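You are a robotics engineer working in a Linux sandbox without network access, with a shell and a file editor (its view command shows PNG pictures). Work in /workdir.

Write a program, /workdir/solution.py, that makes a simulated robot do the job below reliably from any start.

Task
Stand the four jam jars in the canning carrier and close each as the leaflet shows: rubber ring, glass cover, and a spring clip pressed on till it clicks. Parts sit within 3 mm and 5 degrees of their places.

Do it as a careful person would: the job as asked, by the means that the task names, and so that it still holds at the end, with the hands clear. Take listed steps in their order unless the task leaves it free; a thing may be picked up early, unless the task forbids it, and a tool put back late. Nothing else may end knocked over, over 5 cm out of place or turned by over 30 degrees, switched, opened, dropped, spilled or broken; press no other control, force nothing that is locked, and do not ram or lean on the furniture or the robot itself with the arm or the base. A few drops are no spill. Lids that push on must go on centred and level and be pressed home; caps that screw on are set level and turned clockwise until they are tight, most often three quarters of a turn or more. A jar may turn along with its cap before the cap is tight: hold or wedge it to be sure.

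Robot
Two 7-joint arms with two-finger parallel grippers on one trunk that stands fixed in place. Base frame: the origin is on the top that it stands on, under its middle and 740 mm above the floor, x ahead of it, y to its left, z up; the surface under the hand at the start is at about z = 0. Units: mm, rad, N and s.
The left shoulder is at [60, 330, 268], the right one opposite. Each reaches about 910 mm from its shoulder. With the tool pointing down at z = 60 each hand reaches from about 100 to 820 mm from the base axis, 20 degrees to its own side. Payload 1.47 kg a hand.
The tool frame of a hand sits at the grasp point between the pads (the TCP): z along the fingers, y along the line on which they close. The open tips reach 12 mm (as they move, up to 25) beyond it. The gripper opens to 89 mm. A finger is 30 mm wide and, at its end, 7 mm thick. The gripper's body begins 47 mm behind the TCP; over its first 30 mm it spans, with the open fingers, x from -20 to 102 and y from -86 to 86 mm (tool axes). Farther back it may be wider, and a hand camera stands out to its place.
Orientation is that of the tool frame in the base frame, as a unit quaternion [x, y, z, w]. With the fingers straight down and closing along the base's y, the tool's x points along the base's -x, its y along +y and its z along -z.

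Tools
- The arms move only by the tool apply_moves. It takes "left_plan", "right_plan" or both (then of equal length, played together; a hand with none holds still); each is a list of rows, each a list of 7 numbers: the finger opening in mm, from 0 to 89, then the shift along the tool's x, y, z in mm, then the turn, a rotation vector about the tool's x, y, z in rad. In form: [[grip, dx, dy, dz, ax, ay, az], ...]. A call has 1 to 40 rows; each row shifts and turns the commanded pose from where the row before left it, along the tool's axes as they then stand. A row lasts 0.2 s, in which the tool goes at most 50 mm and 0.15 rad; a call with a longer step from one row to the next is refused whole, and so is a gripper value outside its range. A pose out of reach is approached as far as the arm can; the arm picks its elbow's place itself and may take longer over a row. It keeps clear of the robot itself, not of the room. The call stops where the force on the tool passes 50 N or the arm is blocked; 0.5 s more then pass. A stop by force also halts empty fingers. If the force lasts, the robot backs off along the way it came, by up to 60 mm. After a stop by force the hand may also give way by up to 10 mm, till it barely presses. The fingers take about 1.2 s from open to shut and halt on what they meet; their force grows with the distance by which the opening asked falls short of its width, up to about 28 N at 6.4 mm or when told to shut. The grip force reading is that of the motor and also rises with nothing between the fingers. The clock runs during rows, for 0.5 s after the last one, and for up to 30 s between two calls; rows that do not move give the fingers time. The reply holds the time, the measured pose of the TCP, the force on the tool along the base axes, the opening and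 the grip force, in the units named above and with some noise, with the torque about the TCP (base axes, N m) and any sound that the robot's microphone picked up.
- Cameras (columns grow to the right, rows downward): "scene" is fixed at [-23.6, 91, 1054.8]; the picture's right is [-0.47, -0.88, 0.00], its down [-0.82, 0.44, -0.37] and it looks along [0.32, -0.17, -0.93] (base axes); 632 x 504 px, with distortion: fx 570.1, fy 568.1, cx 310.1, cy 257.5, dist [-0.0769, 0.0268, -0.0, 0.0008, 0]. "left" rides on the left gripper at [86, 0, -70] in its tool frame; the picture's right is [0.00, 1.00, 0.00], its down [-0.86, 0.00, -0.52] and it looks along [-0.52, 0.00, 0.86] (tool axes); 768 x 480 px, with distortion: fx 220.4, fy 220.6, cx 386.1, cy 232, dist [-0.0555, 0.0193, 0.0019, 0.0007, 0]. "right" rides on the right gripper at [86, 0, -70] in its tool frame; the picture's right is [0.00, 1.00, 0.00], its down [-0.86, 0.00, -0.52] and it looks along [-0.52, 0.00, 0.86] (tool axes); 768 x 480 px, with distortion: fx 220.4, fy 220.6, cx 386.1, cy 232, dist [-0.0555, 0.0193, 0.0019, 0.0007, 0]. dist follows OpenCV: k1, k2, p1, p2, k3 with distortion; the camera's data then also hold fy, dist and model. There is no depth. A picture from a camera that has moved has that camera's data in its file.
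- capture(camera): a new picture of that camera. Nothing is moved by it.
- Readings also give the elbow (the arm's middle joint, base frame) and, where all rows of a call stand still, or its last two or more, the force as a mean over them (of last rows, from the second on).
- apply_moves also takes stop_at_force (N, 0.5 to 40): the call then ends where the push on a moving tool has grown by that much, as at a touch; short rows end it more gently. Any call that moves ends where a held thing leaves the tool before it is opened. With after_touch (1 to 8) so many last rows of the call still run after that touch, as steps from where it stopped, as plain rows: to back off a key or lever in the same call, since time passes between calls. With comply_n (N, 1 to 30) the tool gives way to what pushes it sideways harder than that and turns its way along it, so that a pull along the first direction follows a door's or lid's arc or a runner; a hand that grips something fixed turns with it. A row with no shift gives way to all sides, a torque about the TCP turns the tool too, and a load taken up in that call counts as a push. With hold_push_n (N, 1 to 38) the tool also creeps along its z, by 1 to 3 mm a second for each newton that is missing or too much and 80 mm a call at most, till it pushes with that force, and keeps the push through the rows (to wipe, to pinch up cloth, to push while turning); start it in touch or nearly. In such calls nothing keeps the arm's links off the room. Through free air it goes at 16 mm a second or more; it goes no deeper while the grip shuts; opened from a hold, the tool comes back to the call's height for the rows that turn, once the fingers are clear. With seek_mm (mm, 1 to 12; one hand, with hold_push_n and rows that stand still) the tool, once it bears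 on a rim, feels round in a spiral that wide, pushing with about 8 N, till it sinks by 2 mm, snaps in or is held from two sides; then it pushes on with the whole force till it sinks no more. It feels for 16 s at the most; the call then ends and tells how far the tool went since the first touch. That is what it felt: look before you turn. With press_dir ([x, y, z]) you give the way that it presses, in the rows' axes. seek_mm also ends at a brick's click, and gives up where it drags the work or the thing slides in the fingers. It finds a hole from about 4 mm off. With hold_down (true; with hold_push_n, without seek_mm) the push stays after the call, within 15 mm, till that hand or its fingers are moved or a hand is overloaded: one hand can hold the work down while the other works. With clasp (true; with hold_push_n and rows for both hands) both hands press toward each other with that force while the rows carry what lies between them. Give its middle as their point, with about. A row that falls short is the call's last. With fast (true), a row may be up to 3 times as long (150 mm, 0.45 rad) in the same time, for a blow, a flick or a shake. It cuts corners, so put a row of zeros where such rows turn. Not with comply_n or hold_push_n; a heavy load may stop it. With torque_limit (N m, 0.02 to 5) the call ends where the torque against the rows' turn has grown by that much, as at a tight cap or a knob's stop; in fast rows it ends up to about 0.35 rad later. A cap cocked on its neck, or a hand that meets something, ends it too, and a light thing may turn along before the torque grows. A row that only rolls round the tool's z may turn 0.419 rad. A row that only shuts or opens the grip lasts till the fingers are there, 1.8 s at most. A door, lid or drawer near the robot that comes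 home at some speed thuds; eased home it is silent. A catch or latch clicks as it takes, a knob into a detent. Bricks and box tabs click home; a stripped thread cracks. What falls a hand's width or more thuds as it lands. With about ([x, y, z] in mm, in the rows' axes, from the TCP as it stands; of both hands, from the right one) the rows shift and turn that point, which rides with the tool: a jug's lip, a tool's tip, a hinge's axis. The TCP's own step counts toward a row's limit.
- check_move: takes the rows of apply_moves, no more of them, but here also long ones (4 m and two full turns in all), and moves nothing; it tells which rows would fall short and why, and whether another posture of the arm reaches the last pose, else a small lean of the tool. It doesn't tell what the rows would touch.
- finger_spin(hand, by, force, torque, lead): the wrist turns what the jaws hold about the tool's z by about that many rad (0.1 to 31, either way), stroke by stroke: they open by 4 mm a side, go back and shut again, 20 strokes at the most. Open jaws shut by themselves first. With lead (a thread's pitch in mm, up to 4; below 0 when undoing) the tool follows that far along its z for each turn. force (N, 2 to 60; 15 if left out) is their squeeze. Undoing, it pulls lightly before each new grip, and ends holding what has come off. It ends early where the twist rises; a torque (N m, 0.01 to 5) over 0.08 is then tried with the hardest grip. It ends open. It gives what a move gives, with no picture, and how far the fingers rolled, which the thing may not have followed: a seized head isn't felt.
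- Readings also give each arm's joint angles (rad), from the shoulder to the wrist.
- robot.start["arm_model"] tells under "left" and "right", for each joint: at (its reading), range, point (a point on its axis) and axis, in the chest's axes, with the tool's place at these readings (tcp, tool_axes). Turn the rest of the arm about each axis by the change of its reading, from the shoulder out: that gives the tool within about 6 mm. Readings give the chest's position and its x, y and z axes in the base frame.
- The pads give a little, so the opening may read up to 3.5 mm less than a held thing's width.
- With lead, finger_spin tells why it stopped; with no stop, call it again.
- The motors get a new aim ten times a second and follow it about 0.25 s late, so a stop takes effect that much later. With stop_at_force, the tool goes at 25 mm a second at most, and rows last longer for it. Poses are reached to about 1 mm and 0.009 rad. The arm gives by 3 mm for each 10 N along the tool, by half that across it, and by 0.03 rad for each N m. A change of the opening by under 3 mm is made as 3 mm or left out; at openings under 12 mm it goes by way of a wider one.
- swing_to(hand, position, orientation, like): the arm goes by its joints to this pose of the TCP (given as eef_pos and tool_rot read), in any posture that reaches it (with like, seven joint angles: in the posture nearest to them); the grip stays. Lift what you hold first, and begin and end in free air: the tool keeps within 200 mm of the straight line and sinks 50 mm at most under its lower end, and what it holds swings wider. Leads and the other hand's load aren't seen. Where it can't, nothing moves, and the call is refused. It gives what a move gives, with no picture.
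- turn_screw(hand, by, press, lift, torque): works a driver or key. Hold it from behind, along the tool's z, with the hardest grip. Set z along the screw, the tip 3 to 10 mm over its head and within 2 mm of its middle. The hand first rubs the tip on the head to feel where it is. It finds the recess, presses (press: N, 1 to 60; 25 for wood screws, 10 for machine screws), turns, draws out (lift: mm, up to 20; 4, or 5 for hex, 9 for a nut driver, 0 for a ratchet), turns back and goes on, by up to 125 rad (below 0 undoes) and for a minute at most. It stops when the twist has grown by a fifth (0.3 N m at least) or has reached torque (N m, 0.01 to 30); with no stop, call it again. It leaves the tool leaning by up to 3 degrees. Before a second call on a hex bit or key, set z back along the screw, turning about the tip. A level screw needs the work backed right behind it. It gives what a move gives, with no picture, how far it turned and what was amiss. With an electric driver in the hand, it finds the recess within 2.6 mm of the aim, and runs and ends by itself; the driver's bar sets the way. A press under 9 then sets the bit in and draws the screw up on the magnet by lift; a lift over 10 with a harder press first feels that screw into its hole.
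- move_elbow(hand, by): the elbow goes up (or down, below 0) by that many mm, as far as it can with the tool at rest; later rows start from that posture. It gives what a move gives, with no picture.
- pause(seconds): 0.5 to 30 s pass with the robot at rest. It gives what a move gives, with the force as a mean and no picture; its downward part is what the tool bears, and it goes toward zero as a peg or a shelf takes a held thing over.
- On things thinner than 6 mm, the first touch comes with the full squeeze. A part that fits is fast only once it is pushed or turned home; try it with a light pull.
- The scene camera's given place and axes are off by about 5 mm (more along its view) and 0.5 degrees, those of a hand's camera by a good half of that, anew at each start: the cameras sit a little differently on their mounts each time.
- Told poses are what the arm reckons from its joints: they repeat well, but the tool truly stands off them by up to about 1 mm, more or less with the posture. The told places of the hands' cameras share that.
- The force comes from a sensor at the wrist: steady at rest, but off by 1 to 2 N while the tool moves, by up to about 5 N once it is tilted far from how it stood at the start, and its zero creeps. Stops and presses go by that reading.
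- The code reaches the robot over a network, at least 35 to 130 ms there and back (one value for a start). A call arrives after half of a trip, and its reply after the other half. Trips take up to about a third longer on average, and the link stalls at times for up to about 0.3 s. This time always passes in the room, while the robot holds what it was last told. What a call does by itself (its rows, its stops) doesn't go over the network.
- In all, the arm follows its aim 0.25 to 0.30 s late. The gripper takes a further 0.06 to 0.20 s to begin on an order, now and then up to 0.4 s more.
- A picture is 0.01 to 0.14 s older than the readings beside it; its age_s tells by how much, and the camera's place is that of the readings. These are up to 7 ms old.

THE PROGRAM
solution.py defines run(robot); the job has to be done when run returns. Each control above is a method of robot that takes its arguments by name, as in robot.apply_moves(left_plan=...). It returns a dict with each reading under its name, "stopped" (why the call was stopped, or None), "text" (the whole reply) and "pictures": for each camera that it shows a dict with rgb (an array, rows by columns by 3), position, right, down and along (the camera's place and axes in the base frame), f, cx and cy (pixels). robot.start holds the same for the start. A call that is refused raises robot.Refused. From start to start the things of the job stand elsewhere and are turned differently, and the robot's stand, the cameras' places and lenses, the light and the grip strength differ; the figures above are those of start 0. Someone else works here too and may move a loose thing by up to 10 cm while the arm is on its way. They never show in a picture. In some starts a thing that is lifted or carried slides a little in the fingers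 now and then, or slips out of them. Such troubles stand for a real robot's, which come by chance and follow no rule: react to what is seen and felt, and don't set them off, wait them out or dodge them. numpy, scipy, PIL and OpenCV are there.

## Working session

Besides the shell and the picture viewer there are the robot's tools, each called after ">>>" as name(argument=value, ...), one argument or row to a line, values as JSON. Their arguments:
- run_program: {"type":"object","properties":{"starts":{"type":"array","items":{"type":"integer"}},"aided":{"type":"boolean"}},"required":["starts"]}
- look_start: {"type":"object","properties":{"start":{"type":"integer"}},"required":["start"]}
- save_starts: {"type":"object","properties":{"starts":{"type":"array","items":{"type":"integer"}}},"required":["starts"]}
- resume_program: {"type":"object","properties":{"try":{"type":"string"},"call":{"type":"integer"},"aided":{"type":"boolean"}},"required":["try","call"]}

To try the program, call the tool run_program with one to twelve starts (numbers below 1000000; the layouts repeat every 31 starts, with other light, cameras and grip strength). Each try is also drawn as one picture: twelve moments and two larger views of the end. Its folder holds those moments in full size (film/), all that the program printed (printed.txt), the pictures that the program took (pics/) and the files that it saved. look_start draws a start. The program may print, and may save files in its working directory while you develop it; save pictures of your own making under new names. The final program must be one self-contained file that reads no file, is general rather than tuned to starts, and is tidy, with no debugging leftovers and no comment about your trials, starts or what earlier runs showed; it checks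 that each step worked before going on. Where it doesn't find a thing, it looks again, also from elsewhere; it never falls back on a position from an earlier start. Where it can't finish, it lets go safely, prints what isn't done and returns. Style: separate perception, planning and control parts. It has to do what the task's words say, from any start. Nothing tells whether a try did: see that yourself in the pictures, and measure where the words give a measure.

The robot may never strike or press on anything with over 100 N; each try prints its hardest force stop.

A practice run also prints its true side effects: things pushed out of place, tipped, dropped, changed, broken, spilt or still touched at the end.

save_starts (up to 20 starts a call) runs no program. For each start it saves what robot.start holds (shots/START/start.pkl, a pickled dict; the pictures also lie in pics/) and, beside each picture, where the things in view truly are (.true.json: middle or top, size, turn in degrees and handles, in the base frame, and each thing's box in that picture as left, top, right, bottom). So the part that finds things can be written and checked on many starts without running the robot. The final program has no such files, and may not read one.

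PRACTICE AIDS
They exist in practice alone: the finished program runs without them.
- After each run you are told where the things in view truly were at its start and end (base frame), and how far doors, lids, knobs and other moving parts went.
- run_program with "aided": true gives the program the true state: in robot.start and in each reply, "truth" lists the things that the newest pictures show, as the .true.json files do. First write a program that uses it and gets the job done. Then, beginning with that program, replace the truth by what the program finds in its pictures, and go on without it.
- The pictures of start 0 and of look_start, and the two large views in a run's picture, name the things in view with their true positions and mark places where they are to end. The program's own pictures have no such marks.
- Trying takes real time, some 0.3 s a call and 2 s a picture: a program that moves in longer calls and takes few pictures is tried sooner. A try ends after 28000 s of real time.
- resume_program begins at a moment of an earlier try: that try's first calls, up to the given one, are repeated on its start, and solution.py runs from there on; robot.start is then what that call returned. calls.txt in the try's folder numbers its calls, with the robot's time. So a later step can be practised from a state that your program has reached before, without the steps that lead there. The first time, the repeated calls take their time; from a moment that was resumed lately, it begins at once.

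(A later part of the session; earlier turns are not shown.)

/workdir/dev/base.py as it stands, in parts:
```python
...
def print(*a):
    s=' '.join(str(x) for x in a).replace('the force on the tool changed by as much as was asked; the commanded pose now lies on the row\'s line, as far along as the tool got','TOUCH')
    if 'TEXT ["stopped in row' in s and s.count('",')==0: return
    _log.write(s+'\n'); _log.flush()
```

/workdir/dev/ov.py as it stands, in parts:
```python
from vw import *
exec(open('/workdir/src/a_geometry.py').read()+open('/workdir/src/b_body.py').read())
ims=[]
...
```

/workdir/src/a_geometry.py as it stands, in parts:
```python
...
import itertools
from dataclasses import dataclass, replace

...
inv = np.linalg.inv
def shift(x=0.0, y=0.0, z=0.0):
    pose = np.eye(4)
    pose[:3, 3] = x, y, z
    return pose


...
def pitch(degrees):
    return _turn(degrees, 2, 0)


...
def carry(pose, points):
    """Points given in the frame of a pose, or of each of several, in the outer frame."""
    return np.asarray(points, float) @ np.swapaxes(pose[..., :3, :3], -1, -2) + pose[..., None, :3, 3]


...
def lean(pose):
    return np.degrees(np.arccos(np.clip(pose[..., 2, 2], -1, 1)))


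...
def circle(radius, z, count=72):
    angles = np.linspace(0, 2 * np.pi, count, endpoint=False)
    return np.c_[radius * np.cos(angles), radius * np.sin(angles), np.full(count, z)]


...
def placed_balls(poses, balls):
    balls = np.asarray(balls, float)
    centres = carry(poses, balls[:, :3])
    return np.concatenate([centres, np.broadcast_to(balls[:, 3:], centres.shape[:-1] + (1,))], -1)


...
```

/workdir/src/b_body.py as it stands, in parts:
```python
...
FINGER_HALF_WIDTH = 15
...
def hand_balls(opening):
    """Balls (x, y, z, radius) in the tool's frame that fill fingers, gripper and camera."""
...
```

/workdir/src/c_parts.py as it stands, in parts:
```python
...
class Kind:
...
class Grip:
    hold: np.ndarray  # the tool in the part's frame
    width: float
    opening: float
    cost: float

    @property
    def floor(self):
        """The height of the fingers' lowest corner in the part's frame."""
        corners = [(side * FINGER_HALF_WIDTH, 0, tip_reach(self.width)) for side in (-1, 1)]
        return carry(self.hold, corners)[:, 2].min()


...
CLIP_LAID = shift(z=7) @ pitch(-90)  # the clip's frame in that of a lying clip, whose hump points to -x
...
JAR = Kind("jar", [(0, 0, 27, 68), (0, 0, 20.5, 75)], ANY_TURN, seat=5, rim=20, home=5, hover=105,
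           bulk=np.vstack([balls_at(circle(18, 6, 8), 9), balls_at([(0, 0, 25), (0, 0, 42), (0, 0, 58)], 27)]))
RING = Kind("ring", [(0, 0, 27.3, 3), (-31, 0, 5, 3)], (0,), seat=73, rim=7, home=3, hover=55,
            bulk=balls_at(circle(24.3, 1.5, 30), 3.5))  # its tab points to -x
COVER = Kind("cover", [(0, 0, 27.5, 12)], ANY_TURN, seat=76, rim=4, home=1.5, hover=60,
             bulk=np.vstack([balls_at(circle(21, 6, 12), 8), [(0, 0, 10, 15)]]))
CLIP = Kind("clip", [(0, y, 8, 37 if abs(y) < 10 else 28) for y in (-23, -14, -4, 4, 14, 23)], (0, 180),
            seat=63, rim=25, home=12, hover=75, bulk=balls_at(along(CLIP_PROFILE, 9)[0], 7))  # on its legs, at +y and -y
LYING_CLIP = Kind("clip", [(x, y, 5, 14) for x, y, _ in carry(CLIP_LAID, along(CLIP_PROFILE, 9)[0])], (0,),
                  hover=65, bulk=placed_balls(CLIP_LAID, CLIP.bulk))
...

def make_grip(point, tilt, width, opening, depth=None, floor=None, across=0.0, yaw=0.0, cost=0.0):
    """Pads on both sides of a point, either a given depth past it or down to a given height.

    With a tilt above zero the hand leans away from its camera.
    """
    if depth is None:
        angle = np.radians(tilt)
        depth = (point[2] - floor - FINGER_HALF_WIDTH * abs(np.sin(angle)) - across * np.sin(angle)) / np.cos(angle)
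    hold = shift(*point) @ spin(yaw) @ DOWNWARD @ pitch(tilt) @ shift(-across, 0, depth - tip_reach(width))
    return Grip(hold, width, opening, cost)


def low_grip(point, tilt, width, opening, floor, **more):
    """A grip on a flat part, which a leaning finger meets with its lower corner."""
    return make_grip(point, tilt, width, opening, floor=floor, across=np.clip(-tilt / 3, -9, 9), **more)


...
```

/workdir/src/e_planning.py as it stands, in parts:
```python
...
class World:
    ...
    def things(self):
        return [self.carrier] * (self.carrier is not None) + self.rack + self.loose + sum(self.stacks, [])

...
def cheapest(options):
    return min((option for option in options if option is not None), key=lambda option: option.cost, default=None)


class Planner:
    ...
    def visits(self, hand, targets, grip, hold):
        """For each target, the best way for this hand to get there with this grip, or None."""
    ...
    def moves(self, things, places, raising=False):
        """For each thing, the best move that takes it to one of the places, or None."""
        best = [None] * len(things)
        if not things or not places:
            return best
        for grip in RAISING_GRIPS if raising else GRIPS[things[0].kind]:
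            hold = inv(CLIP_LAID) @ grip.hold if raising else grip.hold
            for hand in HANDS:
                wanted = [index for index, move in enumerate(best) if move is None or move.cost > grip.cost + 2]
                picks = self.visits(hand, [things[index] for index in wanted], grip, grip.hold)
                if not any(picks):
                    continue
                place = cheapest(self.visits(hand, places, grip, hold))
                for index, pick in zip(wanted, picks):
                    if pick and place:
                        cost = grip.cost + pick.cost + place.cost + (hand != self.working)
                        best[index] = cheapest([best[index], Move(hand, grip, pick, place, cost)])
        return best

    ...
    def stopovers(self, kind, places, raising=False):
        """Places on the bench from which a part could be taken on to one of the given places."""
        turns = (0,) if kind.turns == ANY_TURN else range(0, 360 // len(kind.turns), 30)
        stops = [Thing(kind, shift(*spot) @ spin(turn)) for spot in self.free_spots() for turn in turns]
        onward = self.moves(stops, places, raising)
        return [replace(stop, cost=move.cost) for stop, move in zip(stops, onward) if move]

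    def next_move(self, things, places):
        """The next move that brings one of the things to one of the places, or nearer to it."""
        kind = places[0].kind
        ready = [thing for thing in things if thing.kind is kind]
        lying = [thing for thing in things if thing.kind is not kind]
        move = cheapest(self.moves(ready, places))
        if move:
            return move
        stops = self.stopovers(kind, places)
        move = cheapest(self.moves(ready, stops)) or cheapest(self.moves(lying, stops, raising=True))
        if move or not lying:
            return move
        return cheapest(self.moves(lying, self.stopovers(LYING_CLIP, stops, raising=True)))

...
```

```bash
cd /workdir; cat dev/hooks.py dev/live.py dev/env.py; cat ov lg dev/show.py; cat dev/simplan.py; cat dev/t_present.py dev/t_cov.py
```

```text
# ---- development hooks ----
import os, pickle, time, sys, json, builtins, traceback
_log=open('log.txt','w'); _t0=time.time(); _REC=[]; TRUTH={}
def log(*a):
    _log.write(' '.join(str(np.round(x,2).tolist()) if isinstance(x,(np.ndarray,float,np.floating)) else str(x) for x in a)+'\n'); _log.flush()
class Spy:
    "records the calls and keeps the truth"
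    def __init__(s,r): s.r=r; s.start=r.start; s.Refused=r.Refused; s.n=0; s.state=r.start; s.tag=''; s.truth=r.start.get('truth')
    def __getattr__(s,name):
        f=getattr(s.r,name)
        def g(**k):
            s.n+=1
            try: L=f(**k)
            except s.Refused as e: log(s.n,name,'REFUSED',e,k); raise
            if name=='capture':
                s.truth=L.get('truth'); _REC.append(dict(n=s.n,cam=k['camera'],tag=s.tag,truth=s.truth,state={a:b for a,b in s.state.items() if a not in('pictures','arm_model','truth','text')}))
                pickle.dump(_REC,open('rec.pkl','wb')); log(s.n,'capture',k['camera'],s.tag)
            elif 't' in L:
                s.state=L; h=k.get('hand') or ('left' if 'left_plan' in k else 'right')
                x=''
                if name=='swing_to': x=f"dq {np.abs(np.array(L[h+'_joint angles'])-k['like']).max():.2f} q {L[h+'_joint angles']}"
                log(s.n,name[:5],h[0],L[h+'_eef_pos'],'F',L[h+'_contact_force'],'w',L[h+'_grip_width'],L[h+'_gripper_force'],'t',L['t'],round(time.time()-_t0),x,('STOP '+L['stopped'][:120]) if L['stopped'] else '',L.get('heard',''))
            return L
        return g
def from_truth(t):
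    x,y,z=t['centre']; n=t['name']; a=t['yaw']; z0=t['foot_top_z'][0]
    if 'carrier' in n: return Thing(CARRIER,shift(x,y)@spin(a))
    if 'jar' in n: return Thing(JAR,shift(x,y,z0))
    if 'cover' in n: return Thing(COVER,shift(x,y,z0))
    if 'sealing' in n: return Thing(RING,shift(x,y,z0)@spin(a+90)@shift(4))
    if 'clip' in n: return Thing(LYING_CLIP,shift(x,y,0)@spin(a+90)@shift(18.5))
class HullRoom:
    def __init__(s,things,m=200):
        pts=np.array([t.pose[:2,3] for t in things]+[(60,330),(60,-330),(-200,330),(-200,-330)],np.float32)
        from scipy.spatial import ConvexHull
        s.m=m; s.eq=ConvexHull(pts).equations; s.rings=np.array([t.pose[:2,3] for t in things if t.kind is RING])
    def gaps(s,b): return s.m-(b[...,:2]@s.eq[:,:2].T+s.eq[:,2]).max(-1)-b[...,3]
    def bare_around(s,p): return np.minimum(40-(p@s.eq[:,:2].T+s.eq[:,2]).max(-1), np.abs(p[:,None]-s.rings).max(-1).min(1)-42)
def start_number(): return int(os.getcwd().split('start')[-1])
def shots_truth(i):
    out={}
    for c in ('scene','left','right'):
        for t in json.load(open(f'/workdir/shots/{i%31}/pics/000_{c}.true.json'))['things']: out[(t['name'],tuple(t['centre']))]=t
    return list(out.values())
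def note(*a): pass
_run=run; SPY=None; _NOTES=[]; _KN=('JAR','RING','COVER','CLIP','LYING_CLIP','CARRIER'); _QUIET=[0]
def _near(kind,pose):
    T=[t for t in SPY.truth or [] if {'ring':'sealing'}.get(kind.name,kind.name) in t['name']]
    return min(T,key=lambda t:np.linalg.norm(np.array(t['centre'])-_centre(kind,pose)),default=None)
def _centre(kind,pose): return carry(pose,[{JAR:(0,0,37.5),RING:(-4,0,1.5),COVER:(0,0,6),LYING_CLIP:(-18.5,0,7),CLIP:(0,0,18.5),CARRIER:(0,0,32.5)}[kind]])[0]
_fit=fit
def fit(views,outline,guess,leeway):
    pose,score=_fit(views,outline,guess,leeway)
    ks=[k for k in OUTLINES if OUTLINES[k] is outline or SEATED_OUTLINES[k] is outline]
    if ks and not _QUIET[0] and views:
        kind=ks[0]; what='see ' if not leeway[2] else 'tip ' if any(leeway[3:5]) else 'wide' if leeway[2]>3 else 'hand'; d=inv(guess)@pose; t=_near(kind,pose)
        e='' if t is None else 'err %s'%np.round(_centre(kind,pose)-t['centre'],1).tolist()+(' yaw %.0f'%wrap(heading(pose)-t['yaw'],90) if kind.turns!=ANY_TURN else '')+(' tilt %s'%t['tilt'] if t['tilt'] else '')
        log('   ',what,kind.name,'s',score,'d',d[:3,3].round(1),Rotation.from_matrix(d[:3,:3]).as_rotvec(degrees=True).round(1)[1:],e)
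        _NOTES.append(dict(what=what,kind=[k for k in _KN if globals()[k] is kind][0],seated=outline is not OUTLINES[kind],rec=len(_REC)-1,guess=guess,pose=pose,score=score,nv=len(views),leeway=leeway,truth=t)); pickle.dump(_NOTES,open('notes.pkl','wb'))
    return pose,score
def _wrap(cls,name):
    def deco(f):
        old=getattr(cls,name); setattr(cls,name,lambda *a,**k:f(old,*a,**k))
    return deco
@_wrap(Job,'find_loose_parts')
def _(old,job,views):
    _QUIET[0]=1; r=old(job,views); _QUIET[0]=0; w=job.world
    log('STOCK',r,[(t.kind.name+'S'*(t.kind is CLIP),*t.middle.round().astype(int).tolist(),int(t.pose[2,3]),round(heading(t.pose))) for t in w.loose],'carrier',w.carrier.pose[:2,3],heading(w.carrier.pose),'leaflet',getattr(w.room,'foot',np.eye(4))[:2,3])
    pickle.dump({h:x.camera.correction for h,x in job.arms.items()},open('cal.pkl','wb')); SPY.tag='work'; return r
@_wrap(Planner,'next_move')
def _(old,p,*a):
    t=time.process_time(); m=old(p,*a)
    if m: log('MOVE',m.hand,m.pick.target.kind.name,m.pick.pose[:3,3].round(),'->','seat' if m.place.target.stack is not None else 'spot',m.place.pose[:3,3].round(),'tilt',round(180-lean(m.grip.hold)),'w',m.grip.width,'cost',m.cost,'cpu',time.process_time()-t)
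    else: log('NOMOVE',[(t.kind.name,t.middle.round().tolist()) for t in a[0]])
    return m
@_wrap(Trouble,'__init__')
def _(old,e,*a): old(e,*a); log('TROUBLE',*a or ['moved'])
@_wrap(Job,'inspect')
def _(old,job,views,place,*c):
    n=len(place.stack); want=job.world.seat(place.stack,place.kind).pose; r=old(job,views,place,*c)
    if len(place.stack)>n: p=place.stack[-1].pose; log('PLACED',place.kind.name,(inv(want)@p)[:2,3],wrap(heading(p)-heading(want)))
    else: log('ASKEW' if r else 'ABSENT',place.kind.name)
    return r
@_wrap(Arm,'glide')
def _(old,a,goal,*b,**k):
    r=old(a,goal,*b,**k)
    if not r: log('      aim',(a.pose[:3,3]-goal[:3,3]).round(1),np.degrees(np.linalg.norm(Rotation.from_matrix((inv(goal)@a.pose)[:3,:3]).as_rotvec())))
    return r
@_wrap(Arm,'set_down')
def _(old,a,*b,**k):
    r=old(a,*b,**k); log('HIGH',a.kind.name,r); return r
@_wrap(Arm,'press')
def _(old,a):
    n=len(SPY.forces); old(a); log('PRESS',a.clicked,'max',max(SPY.forces[n:]))
@_wrap(Arm,'_take')
def _(old,a,r):
    SPY.forces.append(r[a.hand+'_contact_force'][2]); return old(a,r)
def run(robot):
    global SPY
    SPY=Spy(robot); SPY.tag='survey'; SPY.forces=[]; pickle.dump({k:v for k,v in robot.start.items() if k!='pictures'},open('start.pkl','wb'))
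    try: _run(SPY)
    except Exception: log(traceback.format_exc()); print(traceback.format_exc()[-600:])
    log('END cpu',time.process_time())
import os,glob,time,sys
os.chdir('/tmp'); sys.path[:0]=['/workdir/dev','/workdir']
from vw import grid,zoom
from data import *
exec(''.join(open(f).read() for f in sorted(glob.glob('/workdir/src/[a-z]*_*.py'))))
exec(open('/workdir/dev/hooks.py').read())
DEBUG=False
np.set_printoptions(precision=2,suppress=True,linewidth=170)
class Run:
    def __init__(s,run):
        s.name=run; s.R=recs(run); s.start=start(run); s.w=World(); s.p=Planner(s.start,s.w)
        for h in HANDS: s.p.rest(h,s.p.parking[h][1])
        s.cam={h:HandCamera(pic(f'/workdir/runs/{run}/pics/000_{h}.png'),s.tool(s.start,h)) for h in HANDS}
        f=f'/workdir/runs/{run}/cal.pkl'
        if os.path.exists(f):
            for h,c in pickle.load(open(f,'rb')).items(): s.cam[h].correction=c
    def tool(s,st,h): return rigid(st[h+'_eef_pos'],Rotation.from_quat(st[h+'_tool_rot']))
    def view(s,r):
        h=r['cam']; st=r['state']; p=pic(r); v=View(p,s.cam[h],s.p.robot_balls(h,np.array(st[h+'_joint angles']),s.tool(st,h),st[h+'_grip_width'])); v.rec=r; v.bgr=p['rgb'][...,::-1].copy(); return v
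    def views(s,tag,h=None): return [s.view(r) for r in s.R if r['tag'].startswith(tag) and h in (None,r['cam'])]
    def truth(s,tag='survey'):
        d={}
        for r in s.R:
            if r['tag'].startswith(tag):
                for t in r['truth'] or []: d[(t['name'],tuple(t['centre']))]=t
        return [t for t in map(from_truth,d.values()) if t]
def runs(pat): return [os.path.basename(r) for r in sorted(glob.glob('/workdir/runs/'+pat))]
def overlay(v,outline,pose,f=3,half=60,col=(0,255,0)):
    g=Gauge(v,outline,pose,0.0001); P=v.project(carry(pose,g.inner)); c=v.project(carry(pose,outline[:,:3])).mean(0).round()
    im=zoom(cv2.getRectSubPix(v.bgr,(2*half+1,2*half+1),tuple(map(float,c))),f)
    for p in ((P-c+half+0.5)*f-0.5): cv2.circle(im,(int(p[0]*16),int(p[1]*16)),10,col,-1,cv2.LINE_AA,4)
    return im
def old(r,n):
    a,b=n.split('/'); L=pickle.load(open(f'/workdir/runs/{a}_start0/{b}.pkl','rb')); h=list(L['pictures'])[0]; p=L['pictures'][h]
    tool=told_pose(p)@inv(r.cam[h].mount); v=View(p,r.cam[h],placed_balls(tool,hand_balls(L.get(h+'_grip_width',60)))); v.bgr=p['rgb'][...,::-1].copy(); v.truth=L.get('truth'); return v
#!/usr/bin/env python3
"ov pattern : one line a run"
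import sys,glob,re
for f in sorted(glob.glob('/workdir/runs/'+sys.argv[1]+'/log.txt'),key=lambda f:(f.split('_start')[0],int(f.split('start')[1].split('/')[0]))):
    out=[]; t=''
    for n,l in enumerate(open(f),1):
        w=l.split()
        if not w: continue
        m=re.search(r' t ([0-9.]+) ([0-9]+)',l); t=m.groups() if m else t
        if w[0]=='MOVE':
            tilt=w[w.index('tilt')+1]; out.append('| '+w[2][:2]+w[1][0].upper()+(tilt if tilt!='0' else '')+('>' if 'spot' in w else ''))
        elif w[0]=='HIGH' and float(w[2])>{'clip':8}.get(w[1],1): out.append('h%.1f'%float(w[2]))
        elif w[0]=='PRESS': out.append(('P' if w[1]=='True' else 'NOCLICK')+'%.0f'%float(w[3]))
        elif w[0]=='PLACED':
            x,y,a=map(float,re.findall(r'-?[0-9.]+',l)); d=(x*x+y*y)**.5
            out.append('ok'+('%.1f'%d if d>1.4 else '')+('a%.0f'%a if abs(a)>2 else ''))
        elif w[0] in('TROUBLE','NOMOVE','ASKEW','ABSENT','Traceback') or 'REFUSED' in w: out.append('<%d %s>'%(n,' '.join(w[w[0]=='TROUBLE':])[:44]))
        elif w[0]=='STOCK' and w[1]=='False': out.append('<%d short>'%n)
        elif w[0]=='END': out.append('END')
    print(f.split('/')[3],t,' '.join(out).replace(' ok |','').replace('| ',''))
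#!/bin/bash
# lg run from to : compact log
sed -n "$2,$3p" /workdir/runs/$1/log.txt | sed -E 's/ q \[.*\]//; s/ t [0-9.]+ [0-9]+//; s/, /,/g; s/  +/ /g; s/apply/a/; s/capture (left|right) (work|survey)/cap/; s/STOP stopped in row ([0-9]+).*/STOP\1/; s/-0\.0([],])/0\1/g; s/\.0([], ])/\1/g; s/ w ([0-9.]+) [0-9.]+/ w\1/' | awk '/^ aim/{printf " %s", $0; next} {printf "\n%s", $0} END{print ""}' | cut -c1-${4:-130}
"show.py run n1 n2 ... : pictures of capture calls with the fitted outlines (n or a-b; -r raw)"
exec(open('/workdir/dev/env.py').read())
ims=[]; raw='-r' in sys.argv; args=[a for a in sys.argv[1:] if a[0]!='-']; half=int(os.environ.get('HALF',70)); f=float(os.environ.get('F',2))
for a in args:
    if 'start' in a: r=Run(a); N=pickle.load(open(f'/workdir/runs/{a}/notes.pkl','rb')); continue
    lo,hi=map(int,(a.split('-')*2)[:2])
    for i,rec in enumerate(r.R):
        if lo<=rec['n']<=hi:
            v=r.view(rec); ns=[n for n in N if n['rec']==i and n['what'] not in ('tip ','wide')]
            cs=[v.project(carry(n['pose'],(SEATED_OUTLINES if n.get('seated') else OUTLINES)[globals()[n['kind']]][:,:3])).mean(0) for n in ns if n['kind']!='CARRIER' or len(ns)==1]
            c=(np.mean(cs,0) if cs else np.array([386.,240])).round()
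            im=zoom(cv2.getRectSubPix(v.bgr,(2*half+1,2*half+1),tuple(map(float,c))),f); im=(255*(im/255.)**0.75).astype(np.uint8)
            for n in ns*(not raw):
                g=Gauge(v,(SEATED_OUTLINES if n.get('seated') else OUTLINES)[globals()[n['kind']]],n['pose'],1e-4); P=v.project(carry(n['pose'],g.inner[::2]))
                for p in ((P-c+half+0.5)*f-0.5): cv2.circle(im,(int(p[0]*16),int(p[1]*16)),12,(0,255,255) if n['what']=='hand' else (0,255,0),-1,cv2.LINE_AA,4)
            cv2.putText(im,'%s:%d'%(r.name.split('start')[1],rec['n']),(3,12),0,0.45,(255,255,255)); ims.append(im)
grid(ims,min(len(ims),int(1450/ims[0].shape[1])),'a.png')
import pickle,time,sys
sys.path.insert(0,'/workdir')
from truth import truth
exec(''.join(open(f'/workdir/src/{n}.py').read() for n in ('a_geometry','b_body','c_parts','e_planning')))
def from_truth(t):
    x,y,z=t['centre']; n=t['name']; a=t['yaw']
    if 'carrier' in n: return Thing(CARRIER,shift(x,y)@spin(a))
    if 'jar' in n: return Thing(JAR,shift(x,y,t['foot_top_z'][0]))
    if 'cover' in n: return Thing(COVER,shift(x,y,t['foot_top_z'][0]))
    if 'sealing' in n: return Thing(RING,shift(x,y,t['foot_top_z'][0])@spin(a+90)@shift(4))
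    if 'clip' in n: return Thing(LYING_CLIP,shift(x,y,0)@spin(a+90)@shift(18.5))
class HullRoom:
    def __init__(s,things):
        pts=np.array([t.pose[:2,3] for t in things]+[(60,330),(60,-330),(-200,330),(-200,-330)],np.float32)
        from scipy.spatial import ConvexHull
        s.eq=ConvexHull(pts).equations; s.rings=np.array([t.pose[:2,3] for t in things if t.kind is RING])
    def gaps(s,b): return 200-(b[...,:2]@s.eq[:,:2].T+s.eq[:,2]).max(-1)-b[...,3]
    def bare_around(s,p): return np.minimum(40-(p@s.eq[:,:2].T+s.eq[:,2]).max(-1), np.abs(p[:,None]-s.rings).max(-1).min(1)-42)
def setup(i):
    s=pickle.load(open(f'/workdir/shots/{i}/start.pkl','rb'))
    T=[from_truth(t) for t in truth(i)]; w=World(); w.rack=[Thing(RACK,shift(*t.pose[:2,3])@spin(heading(t.pose))) for t in T if t.kind is RING]; w.carrier=[t for t in T if t.kind is CARRIER][0]; w.loose=[t for t in T if t.kind is not CARRIER]; w.room=HullRoom(T)
    return s,w,Planner(s,w)
if __name__=='__main__':
  for i in map(int,sys.argv[1:]):
    s,w,p=setup(i); t0=time.time(); out=[]
    cur={h:p.parking[h][1] for h in HANDS}
    for lev,kind in enumerate((JAR,RING,COVER,CLIP)):
        if kind is RING:
            sc=[]
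            for tab in (90,-90):
                seats=[Thing(kind,w.carrier.pose@shift(*P,kind.seat)@spin(tab)) for P in POCKETS]
                sc.append(sum(min((m.cost if m else 20) for m in p.moves([t for t in w.loose if t.kind is RING],[st])) for st in seats))
            tab=(90,-90)[int(np.argmin(sc))]
        for it in range(14):
            op=[k for k in range(4) if len(w.stacks[k])==lev]
            things=[t for t in w.loose if t.kind.name==kind.name]
            if not things or not op: break
            if kind is RING:
                inner=[k for k in op if POCKETS[k][1]*tab>0]; op=inner or op
            seats=[Thing(kind,w.carrier.pose@shift(*POCKETS[k],kind.seat)@spin({RING:tab,CLIP:90}.get(kind,0) if lev else 0)) for k in op]
            m=p.next_move(things,seats)
            if m is None: out.append(f'{kind.name}:FAIL'+str([t.pose[:2,3].round().tolist() for t in things])); w.loose=[t for t in w.loose if t not in things]; [w.stacks[k].append(Thing(kind,st.pose)) for k,st in zip(op,seats)]; break
            h=p.working=m.hand; o=HANDS[1-HANDS.index(h)]
            r0=p.route(o,cur[o],p.parking[o][1],hand_balls(60)); cur[o]=p.parking[o][1]
            r1=p.route(h,cur[h],m.pick.posture,hand_balls(m.grip.opening)); w.loose.remove(m.pick.target)
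            r2=p.route(h,m.pick.posture,m.place.posture,loaded_hand(m.grip.width,m.pick.target.kind,m.grip.hold),m.grip.hold[2,:3] if kind is JAR else None); cur[h]=m.place.posture
            new=Thing(m.place.target.kind,m.place.pose); direct=m.place.target in seats
            (w.stacks[op[seats.index(m.place.target)]] if direct else w.loose).append(new)
            tilt=round(np.degrees(np.arctan2(m.grip.hold[2,0],-m.grip.hold[2,2])))
            out.append(kind.name[:2]+h[0].upper()+(str(tilt) if tilt else '')+('' if direct else '>')+('b' if m.grip.width==10.5 else '')+''.join('!' if r is None else '' if len(r)==2 else "'" for r in (r0,r1,r2)))
    print(i,' '.join(out),round(time.time()-t0),flush=True)
exec(open('/workdir/dev/bench.py').read())
# colours over the pockets, by what truly stands there
out={}
for a in runs(sys.argv[1]):
    r=Run(a); learn_bench_colour(r.views('survey')[:12])
    for rec in r.R[12::2]:
        T=rec['truth'] or []; C=[t for t in T if 'carrier' in t['name']]
        if not C: continue
        v=r.view(rec); car=from_truth(C[0]).pose
        if v.pose[2,3]>420: continue
        for P in POCKETS:
            p=car@shift(*P)
            if np.linalg.norm(v.pose[:2,3]-p[:2,3])>150: continue
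            near=[t for t in T if np.hypot(*(np.array(t['centre'][:2])-p[:2,3]))<30 and 'carrier' not in t['name']]
            if any(t['foot_top_z'][0]>77 or ('jar' in t['name'] and t['foot_top_z'][0]>7) or ('seal' in t['name'] and abs(t['foot_top_z'][0]-73)>1.5)or ('clip' in t['name'] and t['foot_top_z'][0]>66) for t in near): continue
            lev=max([1+[k in t['name'] for k in('jar','seal','cover','clip')].index(True) for t in near],default=0)
            if near: p=shift(*[t for t in near if 'seal' not in t['name']][0]['centre'][:2]) if any('seal' not in t['name'] for t in near) else p
            pts=carry(p,np.vstack([circle(5,76,8),circle(10,76,12)])); s=v.sees(pts)
            if s.mean()<0.8: continue
            c=np.median(lookup(v.log,v.project(pts[s]))-v.camera.bench_colour,0)
            sc=[_fit([v],SEATED_OUTLINES[k],shift(*p[:2,3],k.seat),(8,8,0,0,0,0))[1] if lev in (i,i+1) else np.nan for i,k in ((0,JAR),(2,COVER))] if '_fit' in globals() else [fit([v],SEATED_OUTLINES[k],shift(*p[:2,3],k.seat),(8,8,0,0,0,0))[1] if lev in (i,i+1) else np.nan for i,k in ((0,JAR),(2,COVER))]
            out.setdefault((lev,a),[]).append(np.r_[c,c@(0.15,-1,0.7),c@(-1,1,0),sc])
for k in sorted(out): D=np.array(out[k]); print(k[0],k[1][-6:],len(D),'rgb',np.median(D[:,:3],0),'jam',np.percentile(D[:,3],[2,50,98]),'green',np.percentile(D[:,4],[2,50,98]),'fit',np.nan_to_num(np.percentile(D[:,5+(k[0]>1)],[2,50,98])))
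exec(open('/workdir/dev/seated.py').read())
V=list(seated('01[567]*','COVER')); A=list(seated('01[67]*','RING',3)); print(len(V),len(A))
rs=np.random.RandomState(0)
def local(v,p): 
    e=v.pose[:3,3]-p[:3,3]; return (centre(COVER,p)-v.n['truth']['centre'])[:2]@spin(np.degrees(np.arctan2(e[1],e[0])))[:2,:2]
for name,o in dict(old=OUTLINES[COVER],g=round_edge(27.5,11.1,GREEN),gb=round_edge(27.5,11.1,(-0.7,1,0)),gb27=round_edge(27,11.1,(-0.7,1,0)),gbb=round_edge(27.2,11.1,(-0.5,1,0)),gbl=round_edge(27.2,11.1,(-0.6,1.2,-0.3))).items():
    D=[]
    for v in V:
        p,s=fit([v],o,shift(*np.array(v.n['truth']['centre'][:2])+rs.uniform(-2,2,2),76),(5,5,0,0,0,0)); D.append([*local(v,p),s])
    D=np.array(D); S=[fit([v],o,shift(*v.n['pose'][:2,3],76),(8,8,0,0,0,0))[1] for v in A]
    print(name,'mean',D.mean(0),'sd',D.std(0),'max',np.abs(D[:,:2]).max(0),'min s',np.sort(D[:,2])[:3],'absent',np.percentile(S,[50,95,100]))
```

```bash
cd /workdir; ./ov '017*' | cut -c1-900; ls runs | tail -12; df -h /workdir | tail -1; du -sh runs
```

```text
017_start0 ('1400.3', '2778') jaL <146 ABSENT jar> <147 a jar is not in its place> jaL <297 ABSENT jar> <298 a jar is not in its place> jaL jaR riR8 riR20 riR8 riR8 coR coR coR coL clR55> clL P11 clR55> clL P19 ok2.0 clR> clR55> clR P16 clR30> <1513 825 swing_to REFUSED it found no way there; > <1514 the arm refused a swing (it found no way the> clL15> <1561 869 swing_to REFUSED it found no way there; > <1562 the arm refused a swing (it found no way the> clR30> <1610 914 swing_to REFUSED it found no way there; > <1611 the arm refused a swing (it found no way the> clL30> <1658 958 swing_to REFUSED it found no way there; > <1659 the arm refused a swing (it found no way the> clL45> <1709 1005 swing_to REFUSED it found no way there;> <1710 the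 arm refused a swing (it found no way the> <1755 NOMOVE [('clip', [167.0, -360.0])]> <1845 NOMOVE [('clip', [166.0, -360.0])]> <1846 no clip was found 
017_start2 ('1022.3', '1880') jaL <141 ABSENT jar> <142 a jar is not in its place> jaL <286 ABSENT jar> <287 a jar is not in its place> jaL jaL15 riL8 riL20 riL8 riL8 coL coL <845 a cover slipped out of the fingers> <910 ABSENT cover> coL coR coR <1039 moved> coR <1049 moved> coR <1059 moved> coR <1069 moved> coR <1079 moved> coR <1089 moved> coR <1099 moved> coR <1109 moved> coR <1119 moved> coR <1129 moved> coR <1139 moved> coR <1149 moved> coR <1159 moved> coR <1169 moved> coR <1179 moved> coR <1189 moved> coR <1199 moved> coR <1209 moved> coR <1219 moved> coR <1229 moved> coR <1239 moved> coR <1249 moved> coR <1259 moved> coR <1269 moved> coR <1279 moved> coR <1289 moved> <1293 the covers took too many moves> END
017_start32 ('868.2', '1783') jaL jaL jaL ok1.5 jaR riR8 h6.7 h7.2 riR20 h5.9 h6.5 ok1.5 riR8 riR8 ok1.5 coR ok1.6 coL coL15 coL15 <889 a cover slipped out of the fingers> coR15 clR55> clR <1063 the cover is not where it was seen> <1147 ASKEW clip> clL <1157 moved> clL <1167 moved> clL <1177 moved> <1181 NOMOVE [('clip', [362.0, 19.0])]> <1271 NOMOVE [('clip', [362.0, 19.0])]> <1272 no clip was found that can be brought to its> END
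017_start34 ('1209.9', '2279') jaL jaL <226 ABSENT jar> <227 a jar is not in its place> jaL <304 a jar is not where it was seen> jaL jaL15 h15.1 h15.9 <548 ABSENT jar> <549 a jar is not in its place> riL8 h6.6 h7.4 riL8 h5.9 h7.4 riL8 riL8 h5.6 h6.6 coL h1.5 coL <1045 ABSENT cover> <1046 a cover is not in its place> coL h1.7 h3.4 coL15 ok1.7 clL55> clL <1308 moved> clL <1340 the cover is not where it was seen> <1422 ASKEW clip> clL <1430 moved> clL <1440 moved> clL <1450 moved> clL <1460 moved> clL <1470 moved> clL <1480 moved> clL <1494 moved> clL <1504 moved> clL <1518 moved> clL <1528 moved> clL <1542 moved> clL <1552 moved> clL <1566 moved> clL <1576 moved> clL <1590 moved> clL <1604 moved> clL <1614 moved> clL <1633 the fingers missed a clip> <1698 ASKEW clip> clL <1706 moved> clL <1716 moved> clL <1726 moved> clL <1736 moved> clL <1746 moved> clL <1756 moved> clL <1766 moved> clL <
017_start36 ('1123.5', '2317') jaL jaL h14.9 h16.5 jaL <338 ABSENT jar> <339 a jar is not in its place> jaL <485 ABSENT jar> <486 a jar is not in its place> riL8 h5.7 h7.5 riL20 riL8 riR8 coR ok1.8 coR <901 a cover is not where it was seen> coL coL ok1.7 coL clL55> clL P21 clL55> clL <1309 moved> clL P14 clR55> clL P16 clL15> clL55> clL <1641 moved> clL P18 ok END
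017_start38 ('1155.4', '2340') jaL jaL <154 a jar is not where it was seen> jaL jaL jaL riL8 riL8 <522 a ring slipped out of the fingers> riL8 riL8 riL8 coL coL coL coL30 h2.1 ok1.5 clL55> clL P15 clR55> clL P13 ok1.6 clL> clL55> clL <1401 the cover is not where it was seen> <1416 the hand met something on its way down> <1484 ASKEW clip> clL <1496 moved> clL <1506 moved> clL <1520 moved> <1524 NOMOVE [('clip', [212.0, -31.0])]> <1615 NOMOVE [('clip', [212.0, -31.0])]> <1616 no clip was found that can be brought to its> END
015_start2
015_start3
016_start0
016_start2
017_start0
017_start2
017_start32
017_start34
017_start36
017_start38
018_start0
019_start0
/dev/vda        252G  3.5G   78G   5% /
1.9G	runs
```

```bash
cd /workdir; ./lg 017_start2 1028 1052 150; HALF=60 F=3 python3 dev/show.py -r 017_start2 $(./lg 017_start2 1028 1052 | awk '/ cap/{printf "%s ", $1}') ; grep -h "HIGH" runs/017*/log.txt | awk '{printf "%s %s; ", substr($2,1,2), $3}'
```

```text
  aim [-0.7,0,0] 0.15
599 cap
 see cover s 0.21 d [-0.4,0.8,0] [0,0] err [-0.8,0.7,0]
PLACED cover [-0.4,0.8] 0.0
MOVE right cover [222,-127,0] -> seat [224,39,76] tilt 0 w 55 cost 3.5 cpu 0.11
600 a r [296.4,85.9,159.4] F [-0.1,0.4,0.1] w72.5 
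601 swing r [259,-80.6,164.9] F [0.1,0.6,0.2] w72.5 dq 0.00 
602 swing r [222.1,-127,83.9] F [0.2,0.4,0.2] w72.5 dq 0.00 
603 a r [222.2,-126.9,84] F [0.1,0.4,0.2] w72.5 
604 cap
 see cover s 0.33 d [-5.5,-2,0] [0,0] err [3,-2.6,-4] tilt 172
TROUBLE moved
605 a r [222.2,-126.9,84] F [0.1,0.5,0.2] w72.5 
606 a r [221.4,-127.7,190.9] F [0.1,0.6,-0.2] w72.5   aim [-0.2,-0.5,0.9] 0.08
MOVE right cover [227,-130,0] -> seat [224,39,76] tilt 0 w 55 cost 3.99 cpu 0.12
607 a r [221.5,-127.7,190.4] F [0.1,0.3,-0.1] w72.5 
608 swing r [227.6,-129.6,84] F [0.1,0.5,0.1] w72.5 dq 0.04 
609 a r [227.5,-129.5,84.1] F [0.1,0.5,0.1] w72.5 
610 cap
 see cover s 0.28 d [-6.7,3,0] [0,0] err [-3.6,0.4,-4] tilt 172
TROUBLE moved
611 a r [227.5,-129.5,84.1] F [0.1,0.5,0.1] w72.5 
612 a r [226.7,-130,190.2] F [-0.1,0.6,-0.3] w72.5   aim [-0.3,-0.4,0.2] 0.16
ja -0.37; ja -0.06; ja -0.06; ja -0.36; ri 0.14; ri -0.1; ri 0.14; ri 0.06; co -0.56; co -0.28; co -0.75; co -1.37; cl 1.53; cl 3.35; cl 1.54; cl 2.45; cl -2.9; cl -0.47; cl 3.55; ja 0.18; ja 0.03; ja -0.18; ja -0.09; ri 0.63; ri 0.58; ri 0.45; ri 0.54; co -0.39; co -0.78; co -0.59; ja -0.09; ja -0.19; ja 0.34; ja -0.11; ri 6.69; ri 7.19; ri 0.49; ri 5.92; ri 6.52; ri 0.72; ri 0.63; ri 0.29; co 0.82; co -1.22; co -0.22; co -0.17; cl 2.87; cl 1.15; ja -0.6; ja -0.27; ja -0.07; ja 15.06; ja 15.86; ja -0.44; ri 6.56; ri 7.36; ri 0.36; ri 5.89; ri 7.39; ri 0.29; ri 0.52; ri 5.56; ri 6.56; ri 0.56; co 1.47; co 0.12; co 1.66; co 3.36; co -0.54; co 0.37; cl 3.88; cl 0.45; ja -0.03; ja 14.92; ja 16.52; ja -0.18; ja 0.33; ja 0.07; ri 5.68; ri 7.48; ri 0.48; ri 0.55; ri 0.33; ri 0.44; co -0.42; co -0.6; co -0.28; co 0.4; cl 1.98; cl 4.85; cl 2.5; cl 4.22; cl 1.75; cl 2.67; cl -0.14; cl 3.33; cl 5.35; ja 0.12; ja -0.09; ja 0.28; ja 0.22; ri 0.64; ri 0.69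; ri 0.51; ri 0.42; co 0.15; co -0.38; co -0.27; co 2.1; co 0.9; cl 4.75; cl 2.46; cl 2.19; cl 2.19; cl 0.21; cl 2.16; 
```

View /workdir/view/a.png

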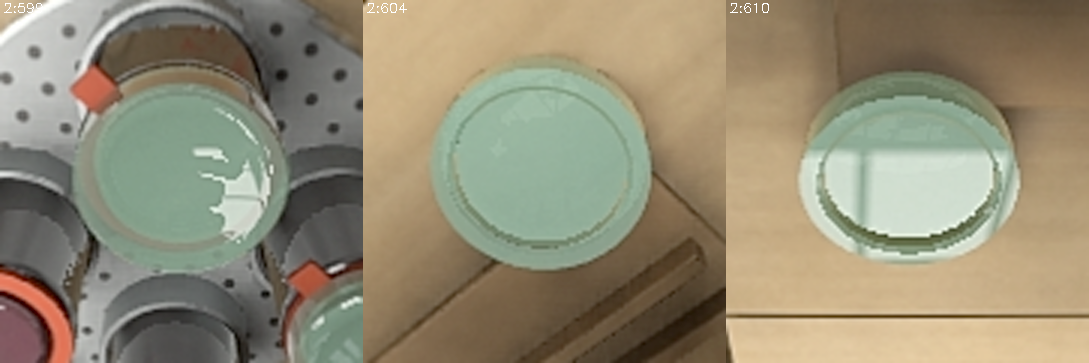

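```bash
cd /workdir; for r in 017_start36 017_start34; do n=$(grep -n "HIGH jar 1[45]" runs/$r/log.txt | head -1 | cut -d: -f1); ./lg $r $((n-50)) $n 140 | grep -E "see|hand|wide|tip|HIGH|MOVE"; echo; done; for r in 017_start36 017_start32; do n=$(grep -n "HIGH ring [56]" runs/$r/log.txt | head -1 | cut -d: -f1); ./lg $r $((n-50)) $n 140 | grep -E "see|hand|wide|tip|HIGH|MOVE"; echo; done
```

```text
 see jar s 0.52 d [-0.4,-0.3,0] [0,0] err [0.3,-0.8,-0.5]
 see jar s 0.51 d [0.4,0,0] [0,0] err [0.7,-1,-0.5]
 see jar s 0.46 d [-0.1,-0.2,0] [0,0] err [0.5,-1.1,-0.5]
 hand jar s 0.51 d [-0.3,-0.2,-0.5] [0,0] err [0.7,-0.6,-0.7]
 wide jar s 0.51 d [-0.3,-0.2,-0.5] [0,0] err [0.7,-0.6,-0.7]
 tip jar s 0.51 d [0,-0.2,-0.3] [-0.1,0] err [0.9,-0.7,-0.5]
 hand jar s 0.49 d [-0.3,0,-0.2] [0,0] err [0.2,-0.2,-0.9]
 wide jar s 0.49 d [-0.3,0,-0.2] [0,0] err [0.3,-0.2,-0.8]
 tip jar s 0.49 d [-0.3,0,-0.2] [0,0] err [0.3,-0.2,-0.8]
 see carrier s 0.48 d [1.2,0.4,0] [0,0.2] err [0.7,-0.8,-0.5] yaw 0
 hand jar s 0.52 d [0,0.1,0] [0,0] err [0.2,-0.1,-0.2]
 wide jar s 0.52 d [0,0.1,0.1] [0,0] err [0.3,-0.2,-0.1]
 tip jar s 0.53 d [-0.3,0.1,0.1] [0.7,0] err [0.4,-0.3,-0.1]
 see carrier s 0.46 d [0.2,-0.2,0] [0,-0.1] err [0.8,-1.1,-0.5] yaw 0
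HIGH jar 14.92

 see jar s 0.4 d [2.7,0.8,0] [0,0] err [-0.3,0.3,-0.5]
 see jar s 0.39 d [0.4,-0.2,0] [0,0] err [-0.5,0.7,-0.5]
 see jar s 0.46 d [0.3,-0.1,0] [0,0] err [-0.7,0.9,-0.5]
 hand jar s 0.5 d [-0.5,-0.1,-0.6] [0,0] err [0.8,0.5,-0.3]
 wide jar s 0.5 d [-0.7,-0.1,-0.8] [0,0] err [0.9,0.4,-0.5]
 tip jar s 0.51 d [-0.7,0,-1.4] [-1,0] err [1.5,0,-1.1]
 hand jar s 0.53 d [0,-0.1,0] [0,0] err [0.6,0.4,-0.2]
 wide jar s 0.53 d [-0.9,-0.1,-0.6] [0,0] err [-0.1,-0.3,-0.8]
 tip jar s 0.53 d [0,0,-0.3] [-0.6,0] err [0.3,0.1,-0.5]
 see carrier s 0.37 d [0.9,-1.3,0] [0,0] err [1.7,0.9,-0.5] yaw -0
 hand jar s 0.52 d [-0.1,0,-0.2] [0,0] err [1.2,0.5,-0.3]
 wide jar s 0.53 d [-0.9,0.1,-0.8] [0,0] err [0.5,0,-0.9]
 tip jar s 0.54 d [0.1,0.1,-0.6] [-0.7,0] err [0.9,0.4,-0.7]
 see carrier s 0.43 d [-0.2,-0.1,0] [0,0] err [1.9,0.6,-0.5] yaw -0
HIGH jar 15.06

 see jar s 0.5 d [0.7,-0.8,0] [0,0] err [0.3,0.2,-0.5]
MOVE left ring [285,-254,15] -> seat [244,-73,73] tilt 8 w 10 cost 7.9 cpu 0.35
 see ring s 0.54 d [0,-1.4,0] [0,-0.2] err [1.1,-0.5,-0.5] yaw -0
 see ring s 0.57 d [0.3,0,0] [0,0.3] err [1.4,-0.6,-0.5] yaw 0
 see ring s 0.56 d [-0.1,0,0] [0,0] err [1.3,-0.6,-0.5] yaw 0
 hand ring s 0.6 d [-0.2,0.3,0.7] [0,0] err [0.9,-0.1,0] yaw -0
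 wide ring s 0.6 d [-0.1,0.2,0.8] [0,0] err [1,-0.2,0.1] yaw -0
 tip ring s 0.6 d [-0.1,0.3,0.8] [-0.1,0] err [0.9,-0.1,0.1] yaw -0
 hand ring s 0.59 d [0.1,-0.1,0.1] [0,0] err [-0.4,-1.2,0.1] yaw -0
 wide ring s 0.59 d [0.1,-0.1,0.1] [0,0] err [-0.4,-1.2,0.2] yaw -0
 tip ring s 0.59 d [0.3,-0.1,0.4] [-0.8,0] err [-0.5,-1.3,0.4] yaw -0
 see jar s 0.53 d [0.5,-0.4,0] [0,0] err [-0.2,0.2,-0.5]
 hand ring s 0.59 d [-0.1,0,0] [0,0] err [0,-0.9,0.8] yaw -0
 wide ring s 0.59 d [0,0,0.1] [0,0] err [0,-0.9,0.8] yaw -0
 tip ring s 0.59 d [0,0,0.2] [-0.4,0] err [0,-1,1] yaw -0
 see jar s 0.51 d [-0.7,0.6,0] [0,0] err [-1,-0.2,-0.5]
HIGH ring 5.68

 see jar s 0.45 d [-1.1,0.2,0] [0,0] err [1.1,-1.2,-0.5]
MOVE right ring [285,-246,15] -> seat [335,20,73] tilt 8 w 10 cost 7.27 cpu 0.26
 see ring s 0.51 d [-0.5,0.2,0] [0,-0.1] err [0.8,-1.3,-0.5] yaw 0
 see ring s 0.53 d [0.2,0.1,0] [0,-0.6] err [1,-1.1,-0.5] yaw -0
 see ring s 0.53 d [-0.1,0.2,0] [0,-0.2] err [0.9,-1,-0.5] yaw -0
 hand ring s 0.55 d [0.3,1,0.5] [0,0] err [0.9,-1.3,0.7] yaw -1
 wide ring s 0.55 d [0.4,1,0.7] [0,0] err [1,-1.3,1] yaw -1
 tip ring s 0.55 d [0.3,1,0.5] [0.7,0] err [0.9,-1.3,0.8] yaw -1
 hand ring s 0.57 d [0.2,0.1,0.2] [0,0] err [1.5,-1,0.2] yaw -1
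 wide ring s 0.57 d [0.3,0.1,0.2] [0,0] err [1.6,-1,0.3] yaw -1
 tip ring s 0.57 d [0.4,0.1,0.6] [-0.7,0] err [1.7,-0.9,0.5] yaw -1
 see jar s 0.45 d [0.3,0.3,0] [0,0] err [0.1,-1,-0.5]
 hand ring s 0.52 d [-0.2,0,0] [0,0] err [0.5,-0.7,0.6] yaw -1
 wide ring s 0.52 d [-0.2,0,0] [0,0] err [0.5,-0.7,0.7] yaw -1
 tip ring s 0.52 d [-0.2,0,0] [-0.1,0] err [0.5,-0.7,0.6] yaw -1
 see jar s 0.48 d [-0.6,0.9,0] [0,0] err [1.1,-1.6,-0.5]
HIGH ring 6.69
```

```bash
cd /workdir; cp -r src /tmp/src_017; python3 - <<'EOF'
import re
def sub(f,a,b,n=1):
    s=open(f).read(); assert s.count(a)>=1,(f,a); open(f,'w').write(s.replace(a,b) if n==0 else s.replace(a,b,n))
f='src/c_parts.py'
sub(f,'''    opening: float
    cost: float

    @property
    def floor''','''    opening: float
    cost: float
    beyond: float = 4  # how far past its expected height the part may be lowered to find the bench
    let_go: np.ndarray = field(default_factory=shift)  # the held part as it is let go, in the frame that it then takes

    @property
    def floor''')
sub('src/a_geometry.py','from dataclasses import dataclass, replace','from dataclasses import dataclass, field, replace')
sub(f,'''CLIP = Kind("clip"''','''UPTURNED_COVER = replace(COVER, seat=-1)
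CLIP = Kind("clip"''')
sub(f,'''def make_grip(point, tilt, width, opening, depth=None, floor=None, across=0.0, yaw=0.0, cost=0.0):''','''def make_grip(point, tilt, width, opening, depth=None, floor=None, across=0.0, yaw=0.0, cost=0.0, **more):''')
sub(f,'return Grip(hold, width, opening, cost)','return Grip(hold, width, opening, cost, **more)')
s=open(f).read(); i=s.index('TILTS = ')
s=s[:i]+'''def flipping_grip(tilt, turn, cost):
    """Turned on to its edge and a little farther, an upturned cover falls over the right way up."""
    tipped = pitch(-turn) @ shift(z=-6)
    rim = carry(tipped, circle(27.5, 12))
    foot = rim[rim[:, 2].argmin()]
    return low_grip((0, 0, 10), tilt, 55, 72, 2.5, cost=cost, let_go=shift(27.5 * np.sign(turn)) @ shift(*-foot) @ tipped)


TILTS = (0, 15, -15, 30, -30, 45)
GRIPS = {
    JAR: [make_grip((0, 0, 66), tilt, 54, 78, depth=24, cost=abs(tilt) / 8 + 3 * (tilt < 0))
          for tilt in (0, 15, 30, -15, 45)],
    RING: [make_grip((-29.2, 0, 3), tilt, 10, 20, floor=floor, across=FINGER_HALF_WIDTH, cost=cost, beyond=0)
           for tilt, floor, cost in ((-8, -3.5, 0), (0, -3, 1), (-20, -3.5, 3), (10, -7.5, 4), (-32, -3.5, 6),
                                     (-8, 0, 7), (-20, 0, 9))],
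    COVER: [low_grip((0, 0, 10), tilt, 55, 72, 2.5, cost=abs(tilt) / 6) for tilt in TILTS],
    CLIP: [make_grip((0, 0, 32), 0, 21.6, 32, floor=27.6, beyond=-1)],
    LYING_CLIP: sorted([low_grip((-15, 0, 10), tilt, 61, 76, 2, yaw=yaw, cost=abs(tilt) / 10)
                        for tilt in TILTS for yaw in (0, 180)]
                       + [low_grip((-31.7, 0, 10), tilt, 10.5, 26, 2, yaw=yaw, cost=2 + abs(tilt) / 10)
                          for tilt in TILTS for yaw in (90, 270)], key=lambda grip: grip.cost),
}
GRIPS[UPTURNED_COVER] = GRIPS[COVER]
RAISING_GRIPS = {
    # Taken by its legs with the hand leaning over its hump, a lying clip can be turned on to its feet.
    LYING_CLIP: [make_grip((-21, 0, 1.5), tilt, 61, 76, depth=0, across=-FINGER_HALF_WIDTH, cost=cost, let_go=inv(CLIP_LAID))
                 for tilt, cost in ((55, 0), (62, 1))],
    UPTURNED_COVER: [flipping_grip(-35, 112, 0), flipping_grip(66, -112, 1)],
}
'''
open(f,'w').write(s)

f='src/e_planning.py'
sub(f,'''        for grip in RAISING_GRIPS if raising else GRIPS[things[0].kind]:
            hold = inv(CLIP_LAID) @ grip.hold if raising else grip.hold
''','''        for grip in (RAISING_GRIPS if raising else GRIPS)[things[0].kind]:
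''')
sub(f,'place = cheapest(self.visits(hand, places, grip, hold))','place = cheapest(self.visits(hand, places, grip, grip.let_go @ grip.hold))')
sub(f,'self.stopovers(LYING_CLIP, stops, raising=True)','self.stopovers(lying[0].kind, stops, raising=True)')
EOF
python3 - <<'EOF'
exec(open('/workdir/dev/env.py').read())
for g in RAISING_GRIPS[UPTURNED_COVER]+RAISING_GRIPS[LYING_CLIP]:
    for name,h in (('pick',g.hold),('put',g.let_go@g.hold)):
        b=placed_balls(h,hand_balls(72)); low=b[:,2]-b[:,3]
        print(name,'tcp',h[:3,3],'tilt',round(180-lean(h)),'low finger',low[b[:,3]<10].min().round(1),'low body',low[b[:,3]>=10].min().round(1),b[b[:,3]>=10][low[b[:,3]>=10].argmin()])
    print(g.let_go[:3,3])
EOF
cat dev/t_self.py dev/t_self2.py
```

```text
pick tcp [ 2.38  0.   29.09] tilt 35 low finger 6.8 low body 20.8 [121.83  10.    35.79  15.  ]
put tcp [ 0.46 -0.   21.3 ] tilt 77 low finger 2.8 low body 8.8 [-75.54 -25.    38.85  30.  ]
[28.32 -0.   29.99]
pick tcp [-11.87   0.    25.13] tilt 66 low finger 4.8 low body 21.6 [-40.44  52.    34.57  13.  ]
put tcp [-0.57  0.   31.58] tilt 46 low finger 9.3 low body 0.4 [117.95  10.    15.37  15.  ]
[-28.32   0.    29.99]
pick tcp [-29.42   0.    25.71] tilt 55 low finger 4.0 low body 27.4 [-55.67  52.    40.42  13.  ]
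put tcp [18.71  0.   29.42] tilt 35 low finger 7.1 low body 21.1 [138.15  10.    36.12  15.  ]
[-7.  0. -0.]
pick tcp [-32.31   0.    24.5 ] tilt 62 low finger 3.6 low body 22.9 [-60.15  52.    35.91  13.  ]
put tcp [17.5   0.   32.31] tilt 28 low finger 10.3 low body 38.5 [135.24  10.    53.51  15.  ]
[-7.  0. -0.]
exec(open('/workdir/dev/env.py').read())
import re
D,rest=pickle.load(open(glob.glob('/workdir/runs/019*/probe.pkl')[0],'rb')); st=pickle.load(open(glob.glob('/workdir/runs/019*/start.pkl')[0],'rb'))
P=Planner(st,World()); P.resting=rest; ch=P.chains['left']; B=[]
for d in D:
    m=re.search(r'\(row (\d+): (.*?); short by ([0-9.]+) mm',d['text']); row,why=(int(m[1]),m[2]) if m else (40,'free')
    if row==1: B.append(dict(d,why='first '+why,row=1)); continue
    q=d['q'][None]; qs=[]
    for p in d['line']: q,good=ch.solve(p[None],q); qs.append(q[0])
    B.append(dict(d,why=why,row=row,qs=np.array(qs)))
def parts(b,k,g=88):
    tool,pt,ax=ch.forward(b['qs'][k:k+1]); own=placed_balls(b['line'][k:k+1],hand_balls(g)); L=ch.link_balls(pt,ax)
    return [ball_gaps(x,y)[0] for x,y in ((own,rest['right']),(own,POLE),(own,ch.column_balls()),(own,L[:,:4]),(L,rest['right']),(L,POLE),(L[:,7:],ch.column_balls()))]
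if __name__=='__main__':
  import collections
  print(collections.Counter((b['name'],b['why'][-22:]) for b in B))
  for name in ('other','pole','own'):
    for g in (88,20):
        G=np.array([parts(b,b['row']-2,g) for b in B if b['name']==name and b['g']==g and b['row']>1 and 'meet' in b['why']])
        if len(G):
            for j in set(G.argmin(1)): print(name,g,'limit',j,(G.argmin(1)==j).sum(),np.percentile(G.min(1)[G.argmin(1)==j],[0,10,50,90,100]).round())
__name__='x'; exec(open('/workdir/dev/t_self.py').read())
def col(y,top,r=54): return np.array([[60,y,z,r] for z in np.arange(0,top+1,10)])
S=[b for b in B if b['row']>1 and 'body' in b['why'] and b['name']!='pole']
def feats(b,k,g,top):
    tool,pt,ax=ch.forward(b['qs'][k:k+1]); own=placed_balls(b['line'][k:k+1],hand_balls(g)); L=ch.link_balls(pt,ax); C=np.vstack([col(329.8,top),col(-330.2,top)])
    return ball_gaps(own,C)[0],ball_gaps(L[:,7:],C)[0]
for g in (20,40,55,70):
  for top in (140,170,200,268):
    G=np.array([feats(b,b['row']-2,g,top) for b in S]); m=np.minimum(G[:,0],G[:,1]-5); print(g,top,np.percentile(m,[0,10,25,50,75,90,97]).round(),end=' | ')
  print()
A=[b for b in B if b['row']>1 and 'other arm' in b['why']]
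for g in (20,55):
    G=np.array([parts(b,b['row']-2,g) for b in A])[:,[0,4]]; print('other arm',g,np.percentile(G.min(1),[0,10,25,50,75,90,100]).round())
```

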